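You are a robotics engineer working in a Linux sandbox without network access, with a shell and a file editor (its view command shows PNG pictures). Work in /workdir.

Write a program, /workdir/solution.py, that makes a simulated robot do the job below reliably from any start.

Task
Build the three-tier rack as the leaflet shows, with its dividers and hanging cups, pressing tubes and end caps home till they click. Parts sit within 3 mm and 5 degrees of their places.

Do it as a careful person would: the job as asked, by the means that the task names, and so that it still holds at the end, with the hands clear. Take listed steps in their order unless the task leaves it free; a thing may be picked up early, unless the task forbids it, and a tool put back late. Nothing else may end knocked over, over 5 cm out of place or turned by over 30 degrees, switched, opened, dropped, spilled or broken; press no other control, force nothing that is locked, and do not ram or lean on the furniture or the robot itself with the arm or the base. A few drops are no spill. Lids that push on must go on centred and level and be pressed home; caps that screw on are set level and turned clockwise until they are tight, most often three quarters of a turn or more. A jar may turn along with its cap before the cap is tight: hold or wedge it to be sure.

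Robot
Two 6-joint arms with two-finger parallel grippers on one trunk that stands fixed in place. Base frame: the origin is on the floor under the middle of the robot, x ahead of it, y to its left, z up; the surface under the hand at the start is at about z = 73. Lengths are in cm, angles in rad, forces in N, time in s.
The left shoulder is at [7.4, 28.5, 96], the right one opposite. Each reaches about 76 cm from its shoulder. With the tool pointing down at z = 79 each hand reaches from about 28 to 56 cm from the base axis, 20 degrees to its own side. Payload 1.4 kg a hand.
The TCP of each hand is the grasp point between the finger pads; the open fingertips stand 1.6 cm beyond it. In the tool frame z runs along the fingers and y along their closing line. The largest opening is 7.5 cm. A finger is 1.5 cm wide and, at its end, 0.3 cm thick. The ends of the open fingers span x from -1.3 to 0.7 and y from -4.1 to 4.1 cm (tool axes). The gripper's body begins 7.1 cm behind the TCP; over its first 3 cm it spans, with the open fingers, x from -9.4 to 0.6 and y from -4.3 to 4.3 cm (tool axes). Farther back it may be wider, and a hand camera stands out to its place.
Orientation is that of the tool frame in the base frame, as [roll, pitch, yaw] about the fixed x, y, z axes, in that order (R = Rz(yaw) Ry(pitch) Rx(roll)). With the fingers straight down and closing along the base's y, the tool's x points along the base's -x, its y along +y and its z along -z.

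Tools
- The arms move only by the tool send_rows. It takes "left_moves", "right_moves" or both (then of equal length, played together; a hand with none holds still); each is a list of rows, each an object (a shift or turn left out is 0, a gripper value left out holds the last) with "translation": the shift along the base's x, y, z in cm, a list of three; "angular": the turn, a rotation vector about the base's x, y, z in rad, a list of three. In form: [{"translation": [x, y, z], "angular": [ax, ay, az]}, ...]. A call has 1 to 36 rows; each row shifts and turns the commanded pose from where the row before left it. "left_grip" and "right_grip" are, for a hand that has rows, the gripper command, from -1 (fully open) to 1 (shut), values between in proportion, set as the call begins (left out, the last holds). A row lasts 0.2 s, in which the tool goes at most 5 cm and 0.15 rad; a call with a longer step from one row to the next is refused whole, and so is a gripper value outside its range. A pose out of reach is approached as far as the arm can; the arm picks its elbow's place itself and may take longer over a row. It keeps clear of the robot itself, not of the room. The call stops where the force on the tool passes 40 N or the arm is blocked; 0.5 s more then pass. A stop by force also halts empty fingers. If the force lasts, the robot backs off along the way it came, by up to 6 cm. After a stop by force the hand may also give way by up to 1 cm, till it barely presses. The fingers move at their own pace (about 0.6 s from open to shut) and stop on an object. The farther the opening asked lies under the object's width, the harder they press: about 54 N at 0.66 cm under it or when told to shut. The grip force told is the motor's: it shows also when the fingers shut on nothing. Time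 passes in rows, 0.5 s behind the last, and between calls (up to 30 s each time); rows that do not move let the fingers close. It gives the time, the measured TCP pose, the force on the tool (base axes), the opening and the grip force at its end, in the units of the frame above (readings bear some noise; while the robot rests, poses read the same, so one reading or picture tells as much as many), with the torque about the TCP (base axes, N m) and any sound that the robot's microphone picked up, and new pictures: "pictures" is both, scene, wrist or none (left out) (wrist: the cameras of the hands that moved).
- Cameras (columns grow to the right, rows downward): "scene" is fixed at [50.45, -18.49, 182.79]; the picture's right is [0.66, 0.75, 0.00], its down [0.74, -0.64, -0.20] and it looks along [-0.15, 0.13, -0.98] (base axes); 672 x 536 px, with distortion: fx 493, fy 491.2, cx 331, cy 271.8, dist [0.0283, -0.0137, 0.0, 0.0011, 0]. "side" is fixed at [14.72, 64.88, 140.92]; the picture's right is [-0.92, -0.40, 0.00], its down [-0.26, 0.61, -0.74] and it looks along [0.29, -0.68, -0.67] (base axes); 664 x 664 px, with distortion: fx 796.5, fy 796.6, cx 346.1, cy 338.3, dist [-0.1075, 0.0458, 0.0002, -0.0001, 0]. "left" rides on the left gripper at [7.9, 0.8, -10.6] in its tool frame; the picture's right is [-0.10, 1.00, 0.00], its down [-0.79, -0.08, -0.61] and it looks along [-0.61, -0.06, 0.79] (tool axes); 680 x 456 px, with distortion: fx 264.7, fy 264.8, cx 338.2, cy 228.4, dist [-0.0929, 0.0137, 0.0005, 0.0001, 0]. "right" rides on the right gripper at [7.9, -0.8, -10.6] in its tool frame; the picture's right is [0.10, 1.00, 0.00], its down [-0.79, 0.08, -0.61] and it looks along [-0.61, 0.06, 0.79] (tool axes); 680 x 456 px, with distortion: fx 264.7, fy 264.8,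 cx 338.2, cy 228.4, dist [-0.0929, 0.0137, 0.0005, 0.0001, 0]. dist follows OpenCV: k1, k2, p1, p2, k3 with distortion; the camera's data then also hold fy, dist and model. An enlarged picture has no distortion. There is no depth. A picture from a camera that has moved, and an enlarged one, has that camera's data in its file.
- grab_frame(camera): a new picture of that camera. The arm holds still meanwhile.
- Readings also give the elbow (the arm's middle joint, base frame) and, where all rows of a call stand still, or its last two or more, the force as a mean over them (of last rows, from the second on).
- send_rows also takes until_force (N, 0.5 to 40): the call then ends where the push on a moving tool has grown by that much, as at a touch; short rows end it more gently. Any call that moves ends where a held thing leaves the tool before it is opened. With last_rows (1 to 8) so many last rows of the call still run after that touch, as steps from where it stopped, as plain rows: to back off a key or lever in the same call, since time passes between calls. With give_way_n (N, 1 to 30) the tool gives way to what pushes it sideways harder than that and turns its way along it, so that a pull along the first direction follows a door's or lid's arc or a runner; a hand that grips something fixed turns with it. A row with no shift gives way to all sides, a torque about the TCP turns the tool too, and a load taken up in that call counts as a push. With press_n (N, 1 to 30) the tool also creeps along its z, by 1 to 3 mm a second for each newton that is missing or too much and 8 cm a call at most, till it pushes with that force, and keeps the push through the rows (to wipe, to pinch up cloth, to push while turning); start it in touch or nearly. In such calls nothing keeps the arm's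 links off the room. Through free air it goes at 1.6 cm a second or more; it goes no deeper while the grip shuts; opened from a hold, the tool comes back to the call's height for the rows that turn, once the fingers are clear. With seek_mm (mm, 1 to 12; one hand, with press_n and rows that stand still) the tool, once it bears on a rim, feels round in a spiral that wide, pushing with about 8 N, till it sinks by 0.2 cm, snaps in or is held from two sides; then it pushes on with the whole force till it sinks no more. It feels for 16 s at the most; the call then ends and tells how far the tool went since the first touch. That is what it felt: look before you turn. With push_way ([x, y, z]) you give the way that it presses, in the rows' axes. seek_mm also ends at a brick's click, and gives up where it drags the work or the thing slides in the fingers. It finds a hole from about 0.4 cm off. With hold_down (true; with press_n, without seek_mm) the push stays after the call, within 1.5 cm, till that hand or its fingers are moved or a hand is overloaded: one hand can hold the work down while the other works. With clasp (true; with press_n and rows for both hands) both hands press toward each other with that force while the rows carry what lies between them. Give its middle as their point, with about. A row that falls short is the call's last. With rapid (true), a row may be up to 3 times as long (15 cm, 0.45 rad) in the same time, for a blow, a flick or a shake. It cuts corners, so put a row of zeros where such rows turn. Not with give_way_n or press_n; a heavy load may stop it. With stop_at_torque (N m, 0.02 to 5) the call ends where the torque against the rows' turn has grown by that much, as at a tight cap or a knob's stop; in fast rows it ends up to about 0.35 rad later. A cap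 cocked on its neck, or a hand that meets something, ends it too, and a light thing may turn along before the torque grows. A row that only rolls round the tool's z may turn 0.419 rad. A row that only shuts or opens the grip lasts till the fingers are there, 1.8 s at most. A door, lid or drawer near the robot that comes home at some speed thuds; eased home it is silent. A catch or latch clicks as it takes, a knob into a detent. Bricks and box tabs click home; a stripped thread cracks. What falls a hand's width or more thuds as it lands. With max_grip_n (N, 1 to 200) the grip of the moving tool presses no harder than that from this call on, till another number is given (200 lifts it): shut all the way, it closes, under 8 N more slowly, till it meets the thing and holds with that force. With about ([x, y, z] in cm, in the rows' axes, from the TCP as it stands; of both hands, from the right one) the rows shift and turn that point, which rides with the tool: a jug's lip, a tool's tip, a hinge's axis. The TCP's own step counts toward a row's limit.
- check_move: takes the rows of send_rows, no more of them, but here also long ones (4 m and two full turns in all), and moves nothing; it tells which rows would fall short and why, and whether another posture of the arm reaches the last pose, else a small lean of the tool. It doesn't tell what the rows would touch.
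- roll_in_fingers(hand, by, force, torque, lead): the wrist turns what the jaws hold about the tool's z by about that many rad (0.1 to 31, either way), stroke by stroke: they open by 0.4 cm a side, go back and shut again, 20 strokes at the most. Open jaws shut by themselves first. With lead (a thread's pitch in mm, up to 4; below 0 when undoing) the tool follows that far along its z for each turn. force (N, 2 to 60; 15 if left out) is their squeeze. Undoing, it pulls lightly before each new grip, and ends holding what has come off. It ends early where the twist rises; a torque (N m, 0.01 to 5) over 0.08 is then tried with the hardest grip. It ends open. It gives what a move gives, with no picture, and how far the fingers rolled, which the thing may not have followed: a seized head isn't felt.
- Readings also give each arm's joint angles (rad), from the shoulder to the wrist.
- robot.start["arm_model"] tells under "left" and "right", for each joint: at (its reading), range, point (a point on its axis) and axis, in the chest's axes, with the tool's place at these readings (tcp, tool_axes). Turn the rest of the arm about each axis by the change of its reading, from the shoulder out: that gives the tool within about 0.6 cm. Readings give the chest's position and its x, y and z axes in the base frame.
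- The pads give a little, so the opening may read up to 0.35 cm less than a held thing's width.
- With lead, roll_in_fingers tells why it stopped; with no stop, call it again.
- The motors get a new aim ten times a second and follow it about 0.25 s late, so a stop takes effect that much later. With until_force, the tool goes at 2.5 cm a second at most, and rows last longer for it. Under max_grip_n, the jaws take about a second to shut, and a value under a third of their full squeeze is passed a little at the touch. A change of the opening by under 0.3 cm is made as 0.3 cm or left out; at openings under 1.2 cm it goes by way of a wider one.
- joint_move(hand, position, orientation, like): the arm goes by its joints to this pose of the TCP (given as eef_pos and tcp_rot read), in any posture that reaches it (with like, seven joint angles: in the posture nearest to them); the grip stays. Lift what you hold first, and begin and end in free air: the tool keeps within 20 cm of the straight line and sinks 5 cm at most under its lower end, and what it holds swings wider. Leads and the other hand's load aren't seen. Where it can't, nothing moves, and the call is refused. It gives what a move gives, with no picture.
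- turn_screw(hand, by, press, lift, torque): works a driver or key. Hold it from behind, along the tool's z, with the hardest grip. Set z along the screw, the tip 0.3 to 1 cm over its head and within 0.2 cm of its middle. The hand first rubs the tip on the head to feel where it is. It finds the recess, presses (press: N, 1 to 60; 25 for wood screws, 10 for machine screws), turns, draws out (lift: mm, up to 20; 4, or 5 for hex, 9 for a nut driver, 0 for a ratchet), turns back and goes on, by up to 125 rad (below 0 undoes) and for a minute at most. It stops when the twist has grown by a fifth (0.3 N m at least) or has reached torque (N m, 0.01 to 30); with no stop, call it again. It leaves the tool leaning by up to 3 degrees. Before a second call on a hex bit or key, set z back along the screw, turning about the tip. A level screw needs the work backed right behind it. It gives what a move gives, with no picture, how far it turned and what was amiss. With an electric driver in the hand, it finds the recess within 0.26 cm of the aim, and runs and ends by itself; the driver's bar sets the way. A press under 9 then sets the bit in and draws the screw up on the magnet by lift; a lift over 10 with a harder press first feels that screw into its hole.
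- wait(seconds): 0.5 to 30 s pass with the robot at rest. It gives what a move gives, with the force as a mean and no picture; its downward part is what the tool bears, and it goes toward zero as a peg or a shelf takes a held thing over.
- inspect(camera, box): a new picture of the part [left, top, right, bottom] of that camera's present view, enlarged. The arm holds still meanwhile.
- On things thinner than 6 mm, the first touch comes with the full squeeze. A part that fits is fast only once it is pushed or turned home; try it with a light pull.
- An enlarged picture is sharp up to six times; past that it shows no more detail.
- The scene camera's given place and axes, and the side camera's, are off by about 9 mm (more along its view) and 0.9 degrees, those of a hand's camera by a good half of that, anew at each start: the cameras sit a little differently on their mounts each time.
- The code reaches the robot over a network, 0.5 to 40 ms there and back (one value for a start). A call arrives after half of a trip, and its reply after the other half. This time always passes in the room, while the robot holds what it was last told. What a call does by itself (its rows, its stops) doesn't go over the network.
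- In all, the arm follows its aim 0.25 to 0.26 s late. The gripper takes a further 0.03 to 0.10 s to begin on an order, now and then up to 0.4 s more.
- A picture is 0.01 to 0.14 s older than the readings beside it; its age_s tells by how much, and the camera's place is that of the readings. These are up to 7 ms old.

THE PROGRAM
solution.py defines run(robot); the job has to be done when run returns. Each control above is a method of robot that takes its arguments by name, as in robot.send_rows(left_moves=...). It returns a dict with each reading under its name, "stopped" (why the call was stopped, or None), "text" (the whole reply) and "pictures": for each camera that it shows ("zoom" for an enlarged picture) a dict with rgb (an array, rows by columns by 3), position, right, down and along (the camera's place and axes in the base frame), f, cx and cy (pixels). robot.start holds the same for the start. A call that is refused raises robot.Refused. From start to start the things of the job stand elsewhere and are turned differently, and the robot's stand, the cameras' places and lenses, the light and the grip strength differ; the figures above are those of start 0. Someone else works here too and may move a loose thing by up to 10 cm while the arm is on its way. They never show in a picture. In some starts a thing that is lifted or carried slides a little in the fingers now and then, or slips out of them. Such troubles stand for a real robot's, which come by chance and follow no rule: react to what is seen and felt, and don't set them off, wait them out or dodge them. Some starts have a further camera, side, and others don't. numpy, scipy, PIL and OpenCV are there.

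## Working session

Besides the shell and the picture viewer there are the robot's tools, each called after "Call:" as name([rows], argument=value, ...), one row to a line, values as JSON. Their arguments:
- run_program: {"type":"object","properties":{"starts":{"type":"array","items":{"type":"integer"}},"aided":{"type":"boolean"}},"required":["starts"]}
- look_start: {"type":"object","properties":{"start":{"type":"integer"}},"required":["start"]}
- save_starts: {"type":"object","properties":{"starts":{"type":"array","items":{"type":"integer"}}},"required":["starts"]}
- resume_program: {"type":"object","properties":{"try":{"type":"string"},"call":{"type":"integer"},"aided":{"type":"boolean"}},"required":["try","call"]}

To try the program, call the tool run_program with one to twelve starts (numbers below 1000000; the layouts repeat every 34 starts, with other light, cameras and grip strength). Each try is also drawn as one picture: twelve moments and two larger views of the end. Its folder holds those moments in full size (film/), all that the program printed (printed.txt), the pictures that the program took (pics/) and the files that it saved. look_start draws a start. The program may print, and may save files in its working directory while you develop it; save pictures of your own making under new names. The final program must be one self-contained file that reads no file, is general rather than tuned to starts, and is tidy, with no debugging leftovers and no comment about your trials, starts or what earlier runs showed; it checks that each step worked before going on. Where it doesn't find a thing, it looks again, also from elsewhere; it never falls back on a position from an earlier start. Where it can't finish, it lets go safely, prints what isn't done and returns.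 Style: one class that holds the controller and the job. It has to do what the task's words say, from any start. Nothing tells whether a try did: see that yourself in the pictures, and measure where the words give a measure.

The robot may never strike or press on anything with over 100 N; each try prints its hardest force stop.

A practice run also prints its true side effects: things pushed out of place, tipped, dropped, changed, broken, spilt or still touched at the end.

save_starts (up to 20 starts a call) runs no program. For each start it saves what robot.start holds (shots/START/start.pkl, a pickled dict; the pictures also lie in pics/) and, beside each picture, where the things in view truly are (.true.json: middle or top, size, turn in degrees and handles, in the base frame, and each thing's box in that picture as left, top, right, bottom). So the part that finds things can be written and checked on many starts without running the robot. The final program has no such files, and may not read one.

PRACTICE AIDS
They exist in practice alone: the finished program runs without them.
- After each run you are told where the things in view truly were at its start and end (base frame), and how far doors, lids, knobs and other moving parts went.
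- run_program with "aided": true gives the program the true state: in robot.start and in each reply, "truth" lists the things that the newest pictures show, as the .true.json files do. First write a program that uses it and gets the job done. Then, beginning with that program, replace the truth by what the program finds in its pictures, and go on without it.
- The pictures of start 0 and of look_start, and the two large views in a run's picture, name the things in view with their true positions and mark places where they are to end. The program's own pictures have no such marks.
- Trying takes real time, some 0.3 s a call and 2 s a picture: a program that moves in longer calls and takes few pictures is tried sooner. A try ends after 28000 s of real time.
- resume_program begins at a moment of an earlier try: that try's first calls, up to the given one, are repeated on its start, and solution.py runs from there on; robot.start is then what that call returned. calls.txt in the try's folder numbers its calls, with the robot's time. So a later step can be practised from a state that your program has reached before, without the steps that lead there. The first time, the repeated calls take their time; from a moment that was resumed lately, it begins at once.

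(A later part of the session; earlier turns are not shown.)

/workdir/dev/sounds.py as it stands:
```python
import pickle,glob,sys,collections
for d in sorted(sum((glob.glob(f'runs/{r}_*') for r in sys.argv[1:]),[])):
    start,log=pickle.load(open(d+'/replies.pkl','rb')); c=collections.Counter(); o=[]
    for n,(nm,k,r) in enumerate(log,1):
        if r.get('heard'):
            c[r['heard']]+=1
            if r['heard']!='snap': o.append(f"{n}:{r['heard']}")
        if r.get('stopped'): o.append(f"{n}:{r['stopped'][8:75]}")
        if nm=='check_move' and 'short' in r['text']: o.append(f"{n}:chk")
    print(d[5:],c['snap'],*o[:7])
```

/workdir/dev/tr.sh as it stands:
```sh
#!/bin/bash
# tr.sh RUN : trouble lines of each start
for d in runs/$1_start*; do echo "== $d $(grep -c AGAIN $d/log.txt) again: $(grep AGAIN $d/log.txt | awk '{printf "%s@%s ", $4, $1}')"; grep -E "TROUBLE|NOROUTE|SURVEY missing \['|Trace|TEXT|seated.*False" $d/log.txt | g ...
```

Call:
run_program(starts=[200,201,202,203,204,205,206,207,208,209,210,211])

```text
start 200: the program ran to its end; ended at 1035 s after 774 calls; force stops 0; side effects: none; picture: runs/030_start200/film.png
truly, at the start (base frame, cm): cream rack tray middle [45.5, -7.4, 75.4], turned -17.0 degrees; green rack tray middle [27.1, 23.9, 75.4], turned 94.0 degrees; pink rack tray middle [28.3, -39.1, 75.4], turned 104.0 degrees; yellow tray divider middle [41.5, 28.9, 76.2], turned -90.0 degrees; yellow tray divider middle [41.5, 24.3, 76.2], turned -90.0 degrees; yellow tray divider middle [41.5, 19.7, 76.2], turned -90.0 degrees; yellow tray divider middle [41.5, 15.1, 76.2], turned -90.0 degrees; purple hanging cup middle [23.2, 4.3, 76.0], turned -2.0 degrees; purple hanging cup middle [27.3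, -6.4, 76.0], turned 8.0 degrees; long white tube middle [52.0, 28.9, 80.2], turned -90.0 degrees; long white tube middle [52.0, 24.3, 80.2], turned -90.0 degrees; long white tube middle [52.0, 19.7, 80.2], turned -90.0 degrees; long white tube middle [52.0, 15.1, 80.2], turned -90.0 degrees; short blue tube middle [52.0, -29.1, 79.0], turned -90.0 degrees; short blue tube middle [52.0, -33.7, 79.0], turned -90.0 degrees; short blue tube middle [52.0, -38.3, 79.0], turned -90.0 degrees
truly, at the end (base frame, cm): cream rack tray middle [34.6, -1.4, 75.4], turned -90.0 degrees; green rack tray middle [34.6, -1.4, 89.0], turned 90.0 degrees; pink rack tray middle [34.6, -1.5, 100.1], turned 90.0 degrees; yellow tray divider middle [34.6, -1.4, 100.7], turned -90.0 degrees; yellow tray divider middle [34.5, -1.4, 89.6], turned -90.0 degrees; yellow tray divider middle [34.7, 1.3, 76.0], turned -90.0 degrees; yellow tray divider middle [34.6, -4.1, 76.0], turned -90.0 degrees; purple hanging cup middle [27.7, 2.6, 99.7], turned -90.0 degrees; purple hanging cup middle [27.7, -5.4, 99.7], turned -90.0 degrees; long white tube middle [30.7, 7.6, 82.1], turned 135.0 degrees; long white tube middle [38.7, 7.5, 82.1], turned -121.0 degrees; long white tube middle [30.6, -10.3, 82.1], turned -120.0 degrees; long white tube middle [38.6, -10.4, 82.1], turned -61.0 degrees; short blue tube middle [38.6, 7.5, 94.4], turned 30.0 degrees; short blue tube middle [30.6, 7.5, 94.4], turned 15.0 degrees; short blue tube middle [38.6, -10.4, 94.4], turned -14.0 degrees

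start 201: the program ran to its end; ended at 1083 s after 793 calls; force stops 0; side effects: none; picture: runs/030_start201/film.png
truly, at the start (base frame, cm): cream rack tray middle [41.4, -8.3, 75.4], turned 46.0 degrees; green rack tray middle [26.5, 23.0, 75.4], turned -90.0 degrees; pink rack tray middle [26.5, -35.0, 75.4], turned -90.0 degrees; yellow tray divider middle [40.5, 29.9, 76.2], turned -90.0 degrees; yellow tray divider middle [40.5, 25.3, 76.2], turned -90.0 degrees; yellow tray divider middle [40.5, 20.7, 76.2], turned -90.0 degrees; yellow tray divider middle [40.5, 16.1, 76.2], turned -90.0 degrees; purple hanging cup middle [53.0, 7.0, 76.0], turned -158.0 degrees; purple hanging cup middle [23.8, -16.9, 76.0], turned -96.0 degrees; long white tube middle [51.0, 29.9, 80.2], turned -90.0 degrees; long white tube middle [51.0, 25.3, 80.2], turned -90.0 degrees; long white tube middle [51.0, 20.7, 80.2], turned -90.0 degrees; long white tube middle [51.0, 16.1, 80.2], turned -90.0 degrees; short blue tube middle [51.0, -28.1, 79.0], turned -90.0 degrees; short blue tube middle [51.0, -32.7, 79.0], turned -90.0 degrees; short blue tube middle [51.0, -37.3, 79.0], turned -90.0 degrees
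truly, at the end (base frame, cm): cream rack tray middle [33.6, -1.6, 75.4], turned 88.0 degrees; green rack tray middle [33.6, -1.6, 89.0], turned -91.0 degrees; pink rack tray middle [33.6, -1.5, 100.1], turned 89.0 degrees; yellow tray divider middle [33.6, -1.6, 100.7], turned -91.0 degrees; yellow tray divider middle [33.5, -1.5, 89.6], turned -92.0 degrees; yellow tray divider middle [33.5, -4.3, 76.0], turned -92.0 degrees; yellow tray divider middle [33.6, 1.1, 76.0], turned -92.0 degrees; purple hanging cup middle [26.6, -5.3, 99.7], turned -91.0 degrees; purple hanging cup middle [26.8, 2.6, 99.7], turned -91.0 degrees; long white tube middle [29.8, 7.5, 82.1], turned 179.0 degrees; long white tube middle [29.3, -10.4, 82.1], turned -106.0 degrees; long white tube middle [37.3, -10.6, 82.1], turned 134.0 degrees; short blue tube middle [37.8, 7.3, 94.4], turned 29.0 degrees; short blue tube middle [29.8, 7.5, 94.4], turned 14.0 degrees; short blue tube middle [37.4, -10.6, 94.4], turned -16.0 degrees; short blue tube middle [29.4, -10.4, 94.4], turned -46.0 degrees

start 202: the program ran to its end; ended at 1098 s after 826 calls; force stops 0; side effects: none; picture: runs/030_start202/film.png
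truly, at the start (base frame, cm): cream rack tray middle [43.9, 11.5, 75.4], turned 9.0 degrees; green rack tray middle [26.9, 38.2, 75.4], turned -89.0 degrees; pink rack tray middle [27.5, -19.8, 75.4], turned -89.0 degrees; yellow tray divider middle [40.8, 45.2, 76.2], turned -89.0 degrees; yellow tray divider middle [40.9, 40.6, 76.2], turned -89.0 degrees; yellow tray divider middle [40.9, 36.0, 76.2], turned -89.0 degrees; yellow tray divider middle [41.0, 31.4, 76.2], turned -89.0 degrees; purple hanging cup middle [25.9, 12.4, 76.0], turned -88.0 degrees; purple hanging cup middle [42.1, -3.4, 76.0], turned -34.0 degrees; long white tube middle [51.3, 45.3, 80.2], turned -89.0 degrees; long white tube middle [51.4, 40.7, 80.2], turned -89.0 degrees; long white tube middle [51.4, 36.1, 80.2], turned -89.0 degrees; long white tube middle [51.5, 31.5, 80.2], turned -89.0 degrees; short blue tube middle [52.0, -12.7, 79.0], turned -89.0 degrees; short blue tube middle [52.0, -17.3, 79.0], turned -89.0 degrees; short blue tube middle [52.1, -21.9, 79.0], turned -89.0 degrees
truly, at the end (base frame, cm): cream rack tray middle [33.8, 5.5, 75.4], turned 93.0 degrees; green rack tray middle [33.8, 5.5, 89.0], turned 93.0 degrees; pink rack tray middle [33.9, 5.5, 100.1], turned -87.0 degrees; yellow tray divider middle [33.8, 5.5, 100.7], turned -87.0 degrees; yellow tray divider middle [33.8, 5.5, 89.6], turned -87.0 degrees; yellow tray divider middle [33.9, 2.7, 76.0], turned -87.0 degrees; yellow tray divider middle [33.7, 8.1, 76.0], turned -87.0 degrees; purple hanging cup middle [26.8, 9.2, 99.7], turned -87.0 degrees; purple hanging cup middle [27.2, 1.3, 99.7], turned -87.0 degrees; long white tube middle [29.4, 14.2, 82.1], turned -178.0 degrees; long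 white tube middle [37.4, 14.6, 82.1], turned 107.0 degrees; long white tube middle [30.3, -3.6, 82.1], turned 108.0 degrees; long white tube middle [38.3, -3.3, 82.1], turned 108.0 degrees; short blue tube middle [37.4, 14.6, 94.4], turned -89.0 degrees; short blue tube middle [29.4, 14.2, 94.4], turned 34.0 degrees; short blue tube middle [38.3, -3.3, 94.4], turned -12.0 degrees

start 203: the program ran to its end; ended at 1352 s after 1050 calls; force stops 0; side effects: none; picture: runs/030_start203/film.png
truly, at the start (base frame, cm): cream rack tray middle [53.9, 7.1, 75.4], turned -117.0 degrees; green rack tray middle [32.1, 34.6, 75.4], turned -94.0 degrees; pink rack tray middle [37.5, -29.3, 75.4], turned -94.0 degrees; yellow tray divider middle [50.4, 39.5, 76.2], turned -90.0 degrees; yellow tray divider middle [50.4, 34.9, 76.2], turned -90.0 degrees; yellow tray divider middle [50.3, 30.3, 76.2], turned -90.0 degrees; yellow tray divider middle [50.3, 25.7, 76.2], turned -90.0 degrees; purple hanging cup middle [36.0, 14.2, 76.0], turned -60.0 degrees; purple hanging cup middle [31.8, -0.5, 76.0], turned 42.0 degrees; long white tube middle [60.9, 39.4, 80.2], turned -90.0 degrees; long white tube middle [60.9, 34.8, 80.2], turned -90.0 degrees; long white tube middle [60.8, 30.2, 80.2], turned -90.0 degrees; long white tube middle [60.8, 25.6, 80.2], turned -90.0 degrees; short blue tube middle [60.7, -18.6, 79.0], turned -90.0 degrees; short blue tube middle [60.7, -23.2, 79.0], turned -90.0 degrees; short blue tube middle [60.7, -27.8, 79.0], turned -90.0 degrees
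truly, at the end (base frame, cm): cream rack tray middle [36.5, -0.6, 75.4], turned -92.0 degrees; green rack tray middle [36.5, -0.6, 89.0], turned -92.0 degrees; pink rack tray middle [36.5, -0.6, 100.1], turned -92.0 degrees; yellow tray divider middle [36.5, -0.6, 100.7], turned -92.0 degrees; yellow tray divider middle [36.5, -0.6, 89.6], turned -92.0 degrees; yellow tray divider middle [36.5, -3.3, 76.0], turned -92.0 degrees; yellow tray divider middle [36.6, 2.1, 76.0], turned -92.0 degrees; purple hanging cup middle [56.8, 10.3, 75.5], turned 167.0 degrees; purple hanging cup middle [29.5, -4.4, 99.7], turned -92.0 degrees; long white tube middle [32.7, 8.5, 82.1], turned 178.0 degrees; long white tube middle [40.7, 8.2, 82.1], turned 133.0 degrees; long white tube middle [32.2, -9.4, 82.1], turned 148.0 degrees; long white tube middle [40.2, -9.7, 82.1], turned 148.0 degrees; short blue tube middle [40.7, 8.2, 94.4], turned -62.0 degrees; short blue tube middle [32.7, 8.4, 94.4], turned -32.0 degrees; short blue tube middle [40.2, -9.7, 94.4], turned -61.0 degrees
Stopped, as the cup is not where it was. Not in place: cup.

start 204: the program ran to its end; ended at 1097 s after 789 calls; force stops 0; side effects: none; picture: runs/030_start204/film.png
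truly, at the start (base frame, cm): cream rack tray middle [40.4, -12.4, 75.4], turned -42.0 degrees; green rack tray middle [24.6, 18.8, 75.4], turned 72.0 degrees; pink rack tray middle [27.0, -38.8, 75.4], turned 88.0 degrees; yellow tray divider middle [40.5, 29.9, 76.2], turned -90.0 degrees; yellow tray divider middle [40.5, 25.3, 76.2], turned -90.0 degrees; yellow tray divider middle [40.5, 20.7, 76.2], turned -90.0 degrees; yellow tray divider middle [40.5, 16.1, 76.2], turned -90.0 degrees; purple hanging cup middle [23.9, -1.9, 76.0], turned -170.0 degrees; purple hanging cup middle [18.7, -14.0, 76.0], turned -1.0 degrees; long white tube middle [51.0, 29.9, 80.2], turned -90.0 degrees; long white tube middle [51.0, 25.3, 80.2], turned -90.0 degrees; long white tube middle [51.0, 20.7, 80.2], turned -90.0 degrees; long white tube middle [51.0, 16.1, 80.2], turned -90.0 degrees; short blue tube middle [51.0, -28.1, 79.0], turned -90.0 degrees; short blue tube middle [51.0, -32.7, 79.0], turned -90.0 degrees; short blue tube middle [51.0, -37.3, 79.0], turned -90.0 degrees
truly, at the end (base frame, cm): cream rack tray middle [33.6, -1.8, 75.4], turned -90.0 degrees; green rack tray middle [33.6, -1.8, 89.0], turned 90.0 degrees; pink rack tray middle [33.6, -1.8, 100.1], turned -90.0 degrees; yellow tray divider middle [33.6, -1.8, 100.7], turned -90.0 degrees; yellow tray divider middle [33.6, -1.8, 89.6], turned -90.0 degrees; yellow tray divider middle [33.7, 0.9, 76.0], turned -90.0 degrees; yellow tray divider middle [33.7, -4.5, 76.0], turned -90.0 degrees; purple hanging cup middle [26.7, 2.1, 99.7], turned -90.0 degrees; purple hanging cup middle [26.8, -5.8, 99.7], turned -90.0 degrees; long white tube middle [29.6, 7.1, 82.1], turned 135.0 degrees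; long white tube middle [37.6, 7.1, 82.1], turned -120.0 degrees; long white tube middle [29.7, -10.8, 82.1], turned -120.0 degrees; long white tube middle [37.7, -10.8, 82.1], turned 119.0 degrees; short blue tube middle [37.6, 7.1, 94.4], turned 30.0 degrees; short blue tube middle [29.6, 7.1, 94.4], turned 15.0 degrees; short blue tube middle [37.6, -10.8, 94.4], turned -14.0 degrees

start 205: the program ran to its end; ended at 1221 s after 894 calls; force stops 0; side effects: none; picture: runs/030_start205/film.png
truly, at the start (base frame, cm): cream rack tray middle [46.5, 3.0, 75.4], turned 78.0 degrees; green rack tray middle [26.5, 28.0, 75.4], turned -90.0 degrees; pink rack tray middle [27.8, -25.1, 75.4], turned -66.0 degrees; yellow tray divider middle [40.5, 34.9, 76.2], turned -90.0 degrees; yellow tray divider middle [40.5, 30.3, 76.2], turned -90.0 degrees; yellow tray divider middle [40.5, 25.7, 76.2], turned -90.0 degrees; yellow tray divider middle [40.5, 21.1, 76.2], turned -90.0 degrees; purple hanging cup middle [26.3, 11.5, 76.0], turned -85.0 degrees; purple hanging cup middle [29.8, -0.3, 76.0], turned 84.0 degrees; long white tube middle [51.0, 34.9, 80.2], turned -90.0 degrees; long white tube middle [51.0, 30.3, 80.2], turned -90.0 degrees; long white tube middle [51.0, 25.7, 80.2], turned -90.0 degrees; long white tube middle [51.0, 21.1, 80.2], turned -90.0 degrees; short blue tube middle [51.0, -23.1, 79.0], turned -90.0 degrees; short blue tube middle [51.0, -27.7, 79.0], turned -90.0 degrees; short blue tube middle [51.0, -32.3, 79.0], turned -90.0 degrees
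truly, at the end (base frame, cm): cream rack tray middle [35.3, -0.8, 75.4], turned 103.0 degrees; green rack tray middle [35.3, -0.8, 89.0], turned 103.0 degrees; pink rack tray middle [35.3, -0.8, 100.1], turned -77.0 degrees; yellow tray divider middle [35.4, -0.8, 100.7], turned -77.0 degrees; yellow tray divider middle [35.3, -0.8, 89.6], turned -77.0 degrees; yellow tray divider middle [34.7, 1.8, 76.0], turned -77.0 degrees; yellow tray divider middle [36.0, -3.5, 76.0], turned -77.0 degrees; purple hanging cup middle [27.7, 1.4, 99.7], turned -77.0 degrees; purple hanging cup middle [29.5, -6.3, 99.7], turned -77.0 degrees; long white tube middle [29.3, 7.0, 82.1], turned 163.0 degrees; long white tube middle [37.1, 8.8, 82.1], turned 103.0 degrees; long white tube middle [33.5, -10.5, 82.1], turned 119.0 degrees; long white tube middle [41.3, -8.6, 82.1], turned -77.0 degrees; short blue tube middle [37.1, 8.8, 94.4], turned 44.0 degrees; short blue tube middle [29.4, 7.0, 94.4], turned 43.0 degrees; short blue tube middle [41.2, -8.6, 94.4], turned -2.0 degrees

start 206: the program ran to its end; ended at 1067 s after 773 calls; force stops 0; side effects: none; picture: runs/030_start206/film.png
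truly, at the start (base frame, cm): cream rack tray middle [54.3, -17.0, 75.4], turned 75.0 degrees; green rack tray middle [41.5, 18.0, 75.4], turned -90.0 degrees; pink rack tray middle [41.5, -40.0, 75.4], turned -90.0 degrees; yellow tray divider middle [55.5, 24.9, 76.2], turned -90.0 degrees; yellow tray divider middle [55.5, 20.3, 76.2], turned -90.0 degrees; yellow tray divider middle [55.5, 15.7, 76.2], turned -90.0 degrees; yellow tray divider middle [55.5, 11.1, 76.2], turned -90.0 degrees; purple hanging cup middle [36.8, -14.0, 76.0], turned -76.0 degrees; purple hanging cup middle [35.7, -24.7, 76.0], turned 119.0 degrees; long white tube middle [66.0, 24.9, 80.2], turned -90.0 degrees; long white tube middle [66.0, 20.3, 80.2], turned -90.0 degrees; long white tube middle [66.0, 15.7, 80.2], turned -90.0 degrees; long white tube middle [66.0, 11.1, 80.2], turned -90.0 degrees; short blue tube middle [66.0, -33.1, 79.0], turned -90.0 degrees; short blue tube middle [66.0, -37.7, 79.0], turned -90.0 degrees; short blue tube middle [66.0, -42.3, 79.0], turned -90.0 degrees
truly, at the end (base frame, cm): cream rack tray middle [41.6, -5.1, 75.4], turned 90.0 degrees; green rack tray middle [41.6, -5.1, 89.0], turned -90.0 degrees; pink rack tray middle [41.6, -5.1, 100.1], turned -91.0 degrees; yellow tray divider middle [41.6, -5.1, 100.7], turned -91.0 degrees; yellow tray divider middle [41.6, -5.1, 89.6], turned -90.0 degrees; yellow tray divider middle [41.6, -7.8, 76.0], turned -90.0 degrees; yellow tray divider middle [41.6, -2.4, 76.0], turned -90.0 degrees; purple hanging cup middle [34.6, -9.0, 99.7], turned -91.0 degrees; purple hanging cup middle [34.7, -0.9, 99.7], turned -91.0 degrees; long white tube middle [37.6, 3.9, 82.1], turned 180.0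 degrees; long white tube middle [45.6, 3.8, 82.1], turned 180.0 degrees; long white tube middle [37.5, -14.0, 82.1], turned 166.0 degrees; long white tube middle [45.5, -14.1, 82.1], turned -166.0 degrees; short blue tube middle [45.6, 3.8, 94.4], turned -46.0 degrees; short blue tube middle [37.6, 3.9, 94.4], turned 30.0 degrees; short blue tube middle [45.5, -14.1, 94.4], turned -105.0 degrees

start 207: the program ran to its end; ended at 1054 s after 747 calls; force stops 0; side effects: none; picture: runs/030_start207/film.png
truly, at the start (base frame, cm): cream rack tray middle [46.3, 12.9, 75.4], turned 123.0 degrees; green rack tray middle [36.5, 37.3, 75.4], turned -89.0 degrees; pink rack tray middle [37.1, -20.7, 75.4], turned -89.0 degrees; yellow tray divider middle [50.5, 44.3, 76.2], turned -89.0 degrees; yellow tray divider middle [50.5, 39.7, 76.2], turned -89.0 degrees; yellow tray divider middle [50.6, 35.1, 76.2], turned -89.0 degrees; yellow tray divider middle [50.6, 30.5, 76.2], turned -89.0 degrees; purple hanging cup middle [31.0, 17.8, 76.0], turned 77.0 degrees; purple hanging cup middle [33.2, -5.9, 76.0], turned 93.0 degrees; long white tube middle [61.0, 44.4, 80.2], turned -89.0 degrees; long white tube middle [61.0, 39.8, 80.2], turned -89.0 degrees; long white tube middle [61.1, 35.2, 80.2], turned -89.0 degrees; long white tube middle [61.1, 30.6, 80.2], turned -89.0 degrees; short blue tube middle [61.5, -13.6, 79.0], turned -89.0 degrees; short blue tube middle [61.6, -18.2, 79.0], turned -89.0 degrees; short blue tube middle [61.6, -22.8, 79.0], turned -89.0 degrees
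truly, at the end (base frame, cm): cream rack tray middle [37.1, 3.6, 75.4], turned 90.0 degrees; green rack tray middle [37.2, 3.6, 89.0], turned -90.0 degrees; pink rack tray middle [37.2, 3.6, 100.1], turned -90.0 degrees; yellow tray divider middle [37.1, 3.6, 100.7], turned -90.0 degrees; yellow tray divider middle [37.2, 3.7, 89.6], turned -90.0 degrees; yellow tray divider middle [37.1, 6.3, 76.0], turned -90.0 degrees; yellow tray divider middle [37.2, 0.9, 76.0], turned -90.0 degrees; purple hanging cup middle [30.3, 7.6, 99.7], turned -90.0 degrees; purple hanging cup middle [30.3, -0.4, 99.7], turned -90.0 degrees; long white tube middle [33.1, 12.6, 82.1], turned 165.0 degrees; long white tube middle [41.1, 12.6, 82.1], turned 165.0 degrees; long white tube middle [33.1, -5.3, 82.1], turned 150.0 degrees; long white tube middle [41.1, -5.3, 82.1], turned 165.0 degrees; short blue tube middle [41.1, 12.6, 94.4], turned -75.0 degrees; short blue tube middle [33.1, 12.6, 94.4], turned 16.0 degrees; short blue tube middle [41.2, -5.3, 94.4], turned -60.0 degrees

start 208: the program ran to its end; ended at 1040 s after 749 calls; force stops 0; side effects: none; picture: runs/030_start208/film.png
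truly, at the start (base frame, cm): cream rack tray middle [42.9, 1.6, 75.4], turned -157.0 degrees; green rack tray middle [26.5, 23.0, 75.4], turned -90.0 degrees; pink rack tray middle [28.0, -36.6, 75.4], turned 77.0 degrees; yellow tray divider middle [40.5, 29.9, 76.2], turned -90.0 degrees; yellow tray divider middle [40.5, 25.3, 76.2], turned -90.0 degrees; yellow tray divider middle [40.5, 20.7, 76.2], turned -90.0 degrees; yellow tray divider middle [40.5, 16.1, 76.2], turned -90.0 degrees; purple hanging cup middle [23.6, 3.5, 76.0], turned 170.0 degrees; purple hanging cup middle [50.9, -16.0, 76.0], turned -21.0 degrees; long white tube middle [51.0, 29.9, 80.2], turned -90.0 degrees; long white tube middle [51.0, 25.3, 80.2], turned -90.0 degrees; long white tube middle [51.0, 20.7, 80.2], turned -90.0 degrees; long white tube middle [51.0, 16.1, 80.2], turned -90.0 degrees; short blue tube middle [51.0, -28.1, 79.0], turned -90.0 degrees; short blue tube middle [51.0, -32.7, 79.0], turned -90.0 degrees; short blue tube middle [51.0, -37.3, 79.0], turned -90.0 degrees
truly, at the end (base frame, cm): cream rack tray middle [32.7, -0.5, 75.4], turned 90.0 degrees; green rack tray middle [32.7, -0.5, 89.0], turned -90.0 degrees; pink rack tray middle [32.7, -0.5, 100.1], turned -90.0 degrees; yellow tray divider middle [32.7, -0.5, 100.7], turned -91.0 degrees; yellow tray divider middle [32.7, -0.5, 89.6], turned -90.0 degrees; yellow tray divider middle [32.7, 2.2, 76.0], turned -90.0 degrees; yellow tray divider middle [32.6, -3.2, 76.0], turned -90.0 degrees; purple hanging cup middle [25.7, -4.3, 99.7], turned -90.0 degrees; purple hanging cup middle [25.8, 3.6, 99.7], turned -90.0 degrees; long white tube middle [28.7, 8.5, 82.1], turned 150.0 degrees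; long white tube middle [36.7, 8.5, 82.1], turned -120.0 degrees; long white tube middle [36.6, -9.4, 82.1], turned -75.0 degrees; short blue tube middle [36.7, 8.5, 94.4], turned 30.0 degrees; short blue tube middle [28.7, 8.5, 94.4], turned 15.0 degrees; short blue tube middle [36.6, -9.4, 94.4], turned -15.0 degrees; short blue tube middle [28.6, -9.4, 94.4], turned -45.0 degrees

start 209: the program ran to its end; ended at 1060 s after 780 calls; force stops 0; side effects: none; picture: runs/030_start209/film.png
truly, at the start (base frame, cm): cream rack tray middle [49.5, 2.6, 75.4], turned 101.0 degrees; green rack tray middle [32.9, 31.7, 75.4], turned 90.0 degrees; pink rack tray middle [36.5, -30.0, 75.4], turned -90.0 degrees; yellow tray divider middle [50.5, 34.9, 76.2], turned -90.0 degrees; yellow tray divider middle [50.5, 30.3, 76.2], turned -90.0 degrees; yellow tray divider middle [50.5, 25.7, 76.2], turned -90.0 degrees; yellow tray divider middle [50.5, 21.1, 76.2], turned -90.0 degrees; purple hanging cup middle [36.2, 14.6, 76.0], turned 64.0 degrees; purple hanging cup middle [28.5, -4.2, 76.0], turned 82.0 degrees; long white tube middle [61.0, 34.9, 80.2], turned -90.0 degrees; long white tube middle [61.0, 30.3, 80.2], turned -90.0 degrees; long white tube middle [61.0, 25.7, 80.2], turned -90.0 degrees; long white tube middle [61.0, 21.1, 80.2], turned -90.0 degrees; short blue tube middle [61.0, -23.1, 79.0], turned -90.0 degrees; short blue tube middle [61.0, -27.7, 79.0], turned -90.0 degrees; short blue tube middle [61.0, -32.3, 79.0], turned -90.0 degrees
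truly, at the end (base frame, cm): cream rack tray middle [36.7, -0.7, 75.4], turned 89.0 degrees; green rack tray middle [36.7, -0.7, 89.0], turned 89.0 degrees; pink rack tray middle [36.7, -0.7, 100.1], turned -91.0 degrees; yellow tray divider middle [36.7, -0.7, 100.7], turned -91.0 degrees; yellow tray divider middle [36.7, -0.6, 89.6], turned -91.0 degrees; yellow tray divider middle [36.8, 2.0, 76.0], turned -91.0 degrees; yellow tray divider middle [36.7, -3.4, 76.0], turned -91.0 degrees; purple hanging cup middle [29.7, -4.5, 99.7], turned -91.0 degrees; purple hanging cup middle [29.8, 3.3, 99.7], turned -91.0 degrees; long white tube middle [32.8, 8.3, 82.1], turned 164.0 degrees; long white tube middle [40.8, 8.2, 82.1], turned 134.0 degrees; long white tube middle [32.6, -9.6, 82.1], turned 134.0 degrees; long white tube middle [40.6, -9.7, 82.1], turned 165.0 degrees; short blue tube middle [40.8, 8.2, 94.4], turned -31.0 degrees; short blue tube middle [32.8, 8.3, 94.4], turned -15.0 degrees; short blue tube middle [40.6, -9.7, 94.4], turned -60.0 degrees

start 210: the program ran to its end; ended at 1083 s after 772 calls; force stops 0; side effects: none; picture: runs/030_start210/film.png
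truly, at the start (base frame, cm): cream rack tray middle [43.6, 4.1, 75.4], turned 20.0 degrees; green rack tray middle [26.5, 28.0, 75.4], turned -90.0 degrees; pink rack tray middle [26.5, -30.0, 75.4], turned -90.0 degrees; yellow tray divider middle [40.5, 34.9, 76.2], turned -90.0 degrees; yellow tray divider middle [40.5, 30.3, 76.2], turned -90.0 degrees; yellow tray divider middle [40.5, 25.7, 76.2], turned -90.0 degrees; yellow tray divider middle [40.5, 21.1, 76.2], turned -90.0 degrees; purple hanging cup middle [24.3, 2.6, 76.0], turned -143.0 degrees; purple hanging cup middle [30.5, -13.0, 76.0], turned -71.0 degrees; long white tube middle [51.0, 34.9, 80.2], turned -90.0 degrees; long white tube middle [51.0, 30.3, 80.2], turned -90.0 degrees; long white tube middle [51.0, 25.7, 80.2], turned -90.0 degrees; long white tube middle [51.0, 21.1, 80.2], turned -90.0 degrees; short blue tube middle [51.0, -23.1, 79.0], turned -90.0 degrees; short blue tube middle [51.0, -27.7, 79.0], turned -90.0 degrees; short blue tube middle [51.0, -32.3, 79.0], turned -90.0 degrees
truly, at the end (base frame, cm): cream rack tray middle [34.2, -0.6, 75.4], turned 91.0 degrees; green rack tray middle [34.2, -0.6, 89.0], turned 91.0 degrees; pink rack tray middle [34.2, -0.6, 100.1], turned 91.0 degrees; yellow tray divider middle [34.3, -0.6, 100.7], turned -90.0 degrees; yellow tray divider middle [34.2, -0.6, 89.6], turned -89.0 degrees; yellow tray divider middle [34.3, -3.3, 76.0], turned -89.0 degrees; yellow tray divider middle [34.2, 2.1, 76.0], turned -89.0 degrees; purple hanging cup middle [27.3, 3.3, 99.7], turned -89.0 degrees; purple hanging cup middle [27.4, -4.6, 99.7], turned -89.0 degrees; long white tube middle [30.1, 8.3, 82.1], turned -179.0 degrees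; long white tube middle [38.1, 8.4, 82.1], turned 105.0 degrees; long white tube middle [30.3, -9.6, 82.1], turned -104.0 degrees; long white tube middle [38.3, -9.5, 82.1], turned 121.0 degrees; short blue tube middle [38.1, 8.4, 94.4], turned 31.0 degrees; short blue tube middle [30.1, 8.3, 94.4], turned 16.0 degrees; short blue tube middle [38.3, -9.5, 94.4], turned -13.0 degrees

start 211: the program ran to its end; ended at 1053 s after 762 calls; force stops 0; side effects: none; picture: runs/030_start211/film.png
truly, at the start (base frame, cm): cream rack tray middle [50.8, 0.0, 75.4], turned -98.0 degrees; green rack tray middle [32.0, 28.4, 75.4], turned -90.0 degrees; pink rack tray middle [31.7, -36.8, 75.4], turned -78.0 degrees; yellow tray divider middle [46.0, 35.2, 76.2], turned -90.0 degrees; yellow tray divider middle [46.0, 30.6, 76.2], turned -90.0 degrees; yellow tray divider middle [46.0, 26.0, 76.2], turned -90.0 degrees; yellow tray divider middle [45.9, 21.4, 76.2], turned -90.0 degrees; purple hanging cup middle [25.9, 4.1, 76.0], turned -170.0 degrees; purple hanging cup middle [28.3, -11.1, 76.0], turned 112.0 degrees; long white tube middle [56.5, 35.1, 80.2], turned -90.0 degrees; long white tube middle [56.5, 30.5, 80.2], turned -90.0 degrees; long white tube middle [56.5, 25.9, 80.2], turned -90.0 degrees; long white tube middle [56.4, 21.3, 80.2], turned -90.0 degrees; short blue tube middle [56.1, -22.9, 79.0], turned -90.0 degrees; short blue tube middle [56.1, -27.5, 79.0], turned -90.0 degrees; short blue tube middle [56.1, -32.1, 79.0], turned -90.0 degrees
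truly, at the end (base frame, cm): cream rack tray middle [34.3, -1.0, 75.4], turned -90.0 degrees; green rack tray middle [34.2, -1.0, 89.0], turned -90.0 degrees; pink rack tray middle [34.3, -1.0, 100.1], turned -90.0 degrees; yellow tray divider middle [34.3, -1.0, 100.7], turned -90.0 degrees; yellow tray divider middle [34.3, -0.9, 89.6], turned -90.0 degrees; yellow tray divider middle [34.3, -3.7, 76.0], turned -90.0 degrees; yellow tray divider middle [34.2, 1.8, 76.0], turned -90.0 degrees; purple hanging cup middle [27.4, 2.9, 99.7], turned -90.0 degrees; purple hanging cup middle [27.4, -5.1, 99.7], turned -90.0 degrees; long white tube middle [30.2, 8.0, 82.1], turned 180.0 degrees; long white tube middle [38.2, 8.0, 82.1], turned 121.0 degrees; long white tube middle [30.3, -9.9, 82.1], turned 121.0 degrees; long white tube middle [38.3, -9.9, 82.1], turned 135.0 degrees; short blue tube middle [38.2, 8.0, 94.4], turned 14.0 degrees; short blue tube middle [30.2, 8.0, 94.4], turned 0.0 degrees; short blue tube middle [38.3, -9.9, 94.4], turned -13.0 degrees
```

```bash
cd /workdir; dev/tr.sh 030 160 14; python3 dev/sounds.py 030
```

```text
== runs/030_start200 1 again: divider@153 
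== runs/030_start201 0 again: 
 741   996 TROUBLE RuntimeError('the cup is not where it was')
== runs/030_start202 1 again: cap@673 
 100   126 TROUBLE RuntimeError('the cup is not where it was')
== runs/030_start203 3 again: divider@194 divider@205 white@392 
 106   112 TROUBLE RuntimeError('the cap is not where it was')
 873  1111 TROUBLE RuntimeError('the left arm was stopped (stopped in row 15 (left hand): the held thing left the tool; the commanded pose is now the measured o
 900  1146 TROUBLE RuntimeError('the cup is not where it was')
 974  1243 TROUBLE RuntimeError('no cup is to be found')
 999  1277 TROUBLE RuntimeError('the cup is not where it was')
== runs/030_start204 0 again: 
 748  1039 TROUBLE RuntimeError('the cup sits 0.2 cm beside its place')
== runs/030_start205 5 again: cap@596 cap@618 cap@631 cap@643 cap@655 
 617   837   TEXT stops so far: 1
 630   852   TEXT stops so far: 2
 642   865   TEXT stops so far: 3
 656   880 TROUBLE RuntimeError('the cap does not go in')
 657   882   TEXT stops so far: 3
 676   909   TEXT stops so far: 4
 682   916 TROUBLE RuntimeError('the fingers missed the cap')
 683   917   TEXT stops so far: 4
 721   967   TEXT heard: pop
 721   967   TEXT stops so far: 4
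== runs/030_start206 0 again: 
 709   969 TROUBLE RuntimeError('the cup is not where it was')
== runs/030_start207 0 again: 
  78   102 TROUBLE RuntimeError('no grasp takes the cap to its place')
== runs/030_start208 0 again: 
== runs/030_start209 2 again: white@266 white@278 
== runs/030_start210 0 again: 
== runs/030_start211 0 again: 
030_start200 12
030_start201 12
030_start202 12
030_start203 12 872:thud 872:in row 15 (left hand): the held thing left the tool; the commanded 
030_start204 12
030_start205 13 616:in row 4 (right hand): the arm was blocked (hand on something outsi 629:in row 4 (right hand): the arm was blocked (hand on something outsi 641:in row 4 (right hand): the arm was blocked (hand on something outsi 675:in row 4 (right hand): the arm was blocked (hand on something outsi 721:pop
030_start206 12
030_start207 12
030_start208 12
030_start209 12
030_start210 12
030_start211 12
```

View /workdir/runs/030_start203/film.png

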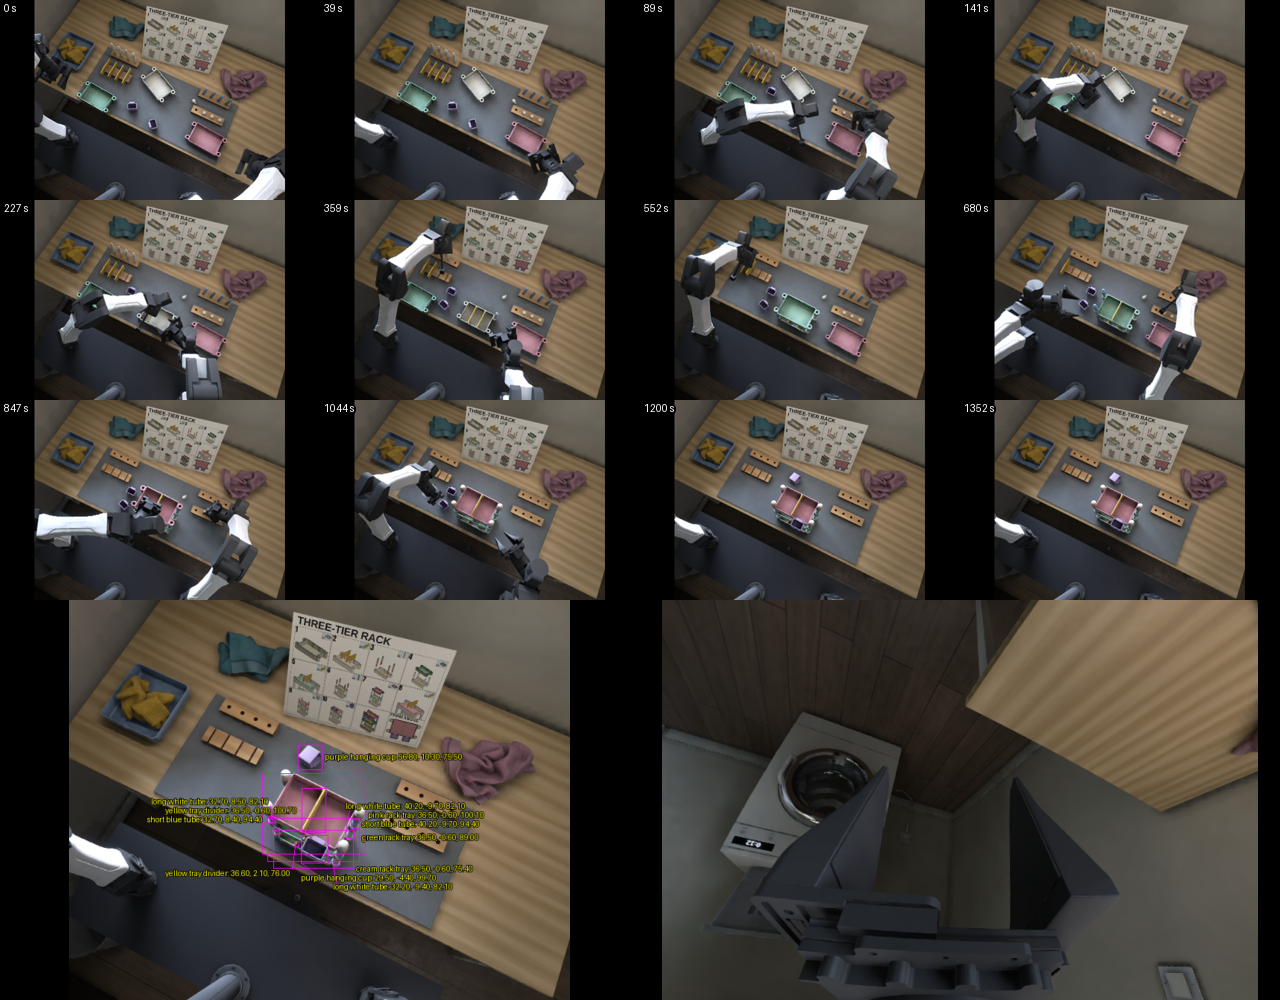

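```bash
cd /workdir; awk '$1>=858 && $1<=905' runs/030_start203/log.txt | grep -v "fitW" | cut -c1-200 | head -70
```

```text
 858  1082    fit left pink tray n 427 q 0.71 s 1.4 blur 3.0 [-0.073  0.104  0.011 -0.002  0.001  0.002]
 858  1082    fit left cup n 407 q 0.72 s 1.9 blur 2.4 [ 0.326  0.    -0.194  0.014 -0.001 -0.001]
 859  1082    fit right pink tray n 897 q 0.85 s 0.7 blur 0.9 [ 0.048 -0.079  0.001  0.    -0.    -0.   ]
 859  1082    fit right cup n 167 q 0.82 s 1.1 blur 1.8 [-0.11   0.151  0.003  0.005 -0.     0.   ]
 859  1082 seated cup left [-4.    -0.074] [ 0.014 -0.024]
 859  1082 PICK cup left [41.996 19.285 77.014] z [ 0.642 -0.012 -0.766] strain 0.0 cost 0.776 w 5.0 to [29.802  4.163 97.006 -0.012 -0.    -1.578]
 860  1084   grip left 7.0 -> 7.04 0.0
 864  1095    fit left cup n 410 q 0.76 s 1.0 blur 7.0 [ 0.007  0.074 -0.105 -0.007 -0.001  0.001]
 865  1097   glide left miss [0.121 0.064 0.055] F [-1.  0. -2.] dq [ 4.  1. -1.  6.  4.  2.]
 866  1097    fit left cup n 409 q 0.76 s 0.8 blur 4.5 [-0.037  0.032  0.025 -0.     0.     0.008]
 867  1098   glide left miss [-0.046  0.127  0.094] F [-2.  1.  2.] dq [ 9.  4. -4.  7.  6.  2.]
 868  1100   grip left 0 -> 4.9 51.5
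 869  1102   glide left miss [-0.072  0.202 -0.382] F [ 0.  0. -2.] dq [  5. -11.  -2.   6.   3.   5.]
 870  1102    fit left cup n 389 q 0.86 s 1.1 blur 7.9 [ 0.037 -0.072  0.096  0.007 -0.002  0.002]
 870  1102 INSERT cup left [ 29.397   4.213 100.737] z [ 0.632 -0.009 -0.775] strain 0.0
 873  1111 TROUBLE RuntimeError('the left arm was stopped (stopped in row 15 (left hand): the held thing left the tool; the commanded pose is now the measured one)')
 879  1123    fit scene cup n 425 q 0.27 s 0.6 blur 11.6 [-0.065  0.173 -0.213 -0.     0.    -0.026]
 879  1123    fit scene cup n 435 q 0.23 s 0.7 blur 11.5 [0.189 0.22  0.332 0.    0.    0.053]
 879  1123    fit scene cup n 437 q 0.23 s 0.9 blur 11.5 [-0.169  0.231  0.405  0.     0.001 -0.076]
 879  1123    fit scene cup n 435 q 0.17 s 0.8 blur 11.5 [ 0.033  0.007 -0.028  0.     0.     0.077]
 879  1123 locate cup [55.92  10.805 75.698] 0.228 0.166 [0.347 0.394 0.294 0.148]
 879  1123   grip right 7.5 -> 7.51 0.1
 883  1129    fit right cup n 420 q 0.37 s 0.6 blur 15.4 [ 0.089 -0.026  0.116 -0.001  0.002 -0.005]
 883  1129    fit right cup n 437 q 0.27 s 1.3 blur 12.1 [-0.424  0.01   0.151  0.     0.003 -0.085]
 883  1129    fit right cup n 437 q 0.27 s 1.6 blur 13.4 [ 0.443  0.041 -0.011 -0.     0.     0.144]
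 883  1129    fit right cup n 443 q 0.25 s 2.3 blur 10.7 [-0.232  0.503  0.256  0.002  0.005 -0.177]
 883  1129 locate cup [53.377  5.084 75.698] 0.369 0.002 [0.371 0.229 0.289 0.153]
 884  1129    fit right cup n 415 q 0.32 s 0.8 blur 11.9 [-0.058 -0.015  0.009 -0.    -0.001  0.08 ]
 884  1129    fit right cup n 382 q 0.36 s 3.6 blur 14.3 [-0.077  0.638 -0.931  0.002  0.014  0.023]
 884  1129    fit right cup n 451 q 0.34 s 0.9 blur 12.9 [ 0.461 -0.043  0.043 -0.    -0.001  0.065]
 884  1129    fit right cup n 398 q 0.30 s 2.1 blur 12.3 [ 0.06   0.072  0.606  0.008  0.006 -0.015]
 884  1129 locate cup [59.353 14.565 75.698] 0.356 0.214 [0.191 0.54  0.183 0.084]
 884  1129   grip right 7.5 -> 7.51 0.0
 888  1133    fit right cup n 467 q 0.44 s 3.0 blur 10.1 [ 0.104 -0.064 -0.668  0.002 -0.01  -0.211]
 888  1133    fit right cup n 392 q 0.23 s 2.7 blur 10.6 [ 0.024  0.142 -0.862  0.004 -0.011  0.061]
 888  1133    fit right cup n 274 q 0.36 s 3.4 blur 10.1 [ 1.105 -0.021 -0.953  0.009  0.008  0.078]
 888  1133    fit right cup n 382 q 0.38 s 3.2 blur 10.4 [ 1.095 -0.145 -0.812  0.004 -0.01   0.003]
 888  1133 locate cup [62.059 16.69  75.698] 0.365 0.035 [0.29  0.148 0.398 0.386]
 889  1133    fit right cup n 351 q 0.33 s 5.8 blur 12.1 [-0.002 -0.113 -1.401  0.021 -0.     0.136]
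 889  1133    fit right cup n 346 q 0.42 s 5.7 blur 11.0 [ 0.204  0.206 -1.392  0.019 -0.011  0.113]
 889  1133    fit right cup n 332 q 0.46 s 5.8 blur 11.1 [-0.251  0.178 -1.397  0.011  0.015  0.055]
 889  1133    fit right cup n 327 q 0.52 s 6.6 blur 10.8 [-0.454  1.    -1.491  0.008 -0.017 -0.147]
 889  1133 locate cup [ 64.674 -14.424  75.698] 0.523 -0.802 [-0.427 -0.304 -0.295 -0.217]
 890  1133    fit right cup n 284 q 0.36 s 1.5 blur 9.3 [-0.628  0.447  0.092  0.001 -0.     0.001]
 890  1133    fit right cup n 282 q 0.39 s 1.5 blur 13.7 [ 0.096 -0.638  0.121  0.002  0.    -0.005]
 890  1133    fit right cup n 382 q 0.38 s 2.7 blur 10.1 [ 0.863 -0.416  0.02   0.001  0.004 -0.216]
 890  1133    fit right cup n 301 q 0.27 s 1.4 blur 9.1 [ 0.016  0.718 -0.086 -0.002  0.001  0.013]
 890  1133 locate cup [49.563  0.906 75.698] 0.39 -0.298 [-0.061  0.17   0.066 -0.215]
 890  1133   grip right 7.5 -> 7.51 0.1
 894  1137    fit right cup n 451 q 0.34 s 0.7 blur 9.2 [-0.097  0.177 -0.033 -0.002  0.    -0.047]
 894  1137    fit right cup n 458 q 0.32 s 1.4 blur 10.0 [ 0.327 -0.275 -0.009 -0.004 -0.002  0.094]
 894  1137    fit right cup n 434 q 0.42 s 1.1 blur 8.9 [-0.118  0.195  0.071 -0.002 -0.005  0.027]
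 894  1137    fit right cup n 398 q 0.36 s 1.1 blur 10.1 [ 0.511 -0.333 -0.09  -0.002  0.002 -0.015]
 894  1137 locate cup [53.922  1.905 75.698] 0.364 -0.343 [ 0.02  -0.025  0.023  0.068]
 895  1137    fit right cup n 458 q 0.25 s 2.0 blur 9.9 [-0.022  0.872 -0.263 -0.002 -0.005 -0.035]
 895  1137    fit right cup n 450 q 0.28 s 1.0 blur 9.6 [ 0.558  0.137  0.03   0.001 -0.001  0.012]
 895  1137    fit right cup n 432 q 0.26 s 1.3 blur 10.4 [ 0.106 -0.162  0.122  0.     0.001  0.113]
 895  1137    fit right cup n 434 q 0.26 s 0.8 blur 9.5 [ 0.37   0.155  0.018  0.    -0.     0.001]
 895  1137 locate cup [62.477 25.117 75.698] 0.264 -0.397 [-0.143 -0.243 -0.044 -0.281]
 896  1137    fit right cup n 371 q 0.53 s 6.6 blur 10.0 [ 1.674  0.459 -1.66   0.02   0.017  0.121]
 896  1137    fit right cup n 404 q 0.20 s 6.7 blur 10.1 [-0.077  0.475 -1.937  0.027 -0.008  0.095]
 896  1137    fit right cup n 380 q 0.41 s 6.9 blur 9.8 [ 1.502  0.932 -1.809  0.014  0.021  0.003]
 896  1137    fit right cup n 415 q 0.41 s 7.2 blur 10.0 [-0.265 -0.089 -2.124  0.027 -0.02  -0.004]
 896  1137 locate cup [62.677 29.531 75.698] 0.528 0.262 [0.781 0.205 0.711 0.465]
 896  1137 PICK cup left [63.782 30.179 77.529] z [ 0.368 -0.341 -0.865] strain 0.239 cost 3.272 w 0.25 to [48.809 16.919 73.277  0.     0.    -3.121]
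 897  1140   grip left 2.25 -> 2.2 0.1
 900  1146    fit left cup n 399 q 0.08 s 0.7 blur 11.7 [ 0.018 -0.265  0.05   0.     0.001 -0.001]
 900  1146 TROUBLE RuntimeError('the cup is not where it was')
```

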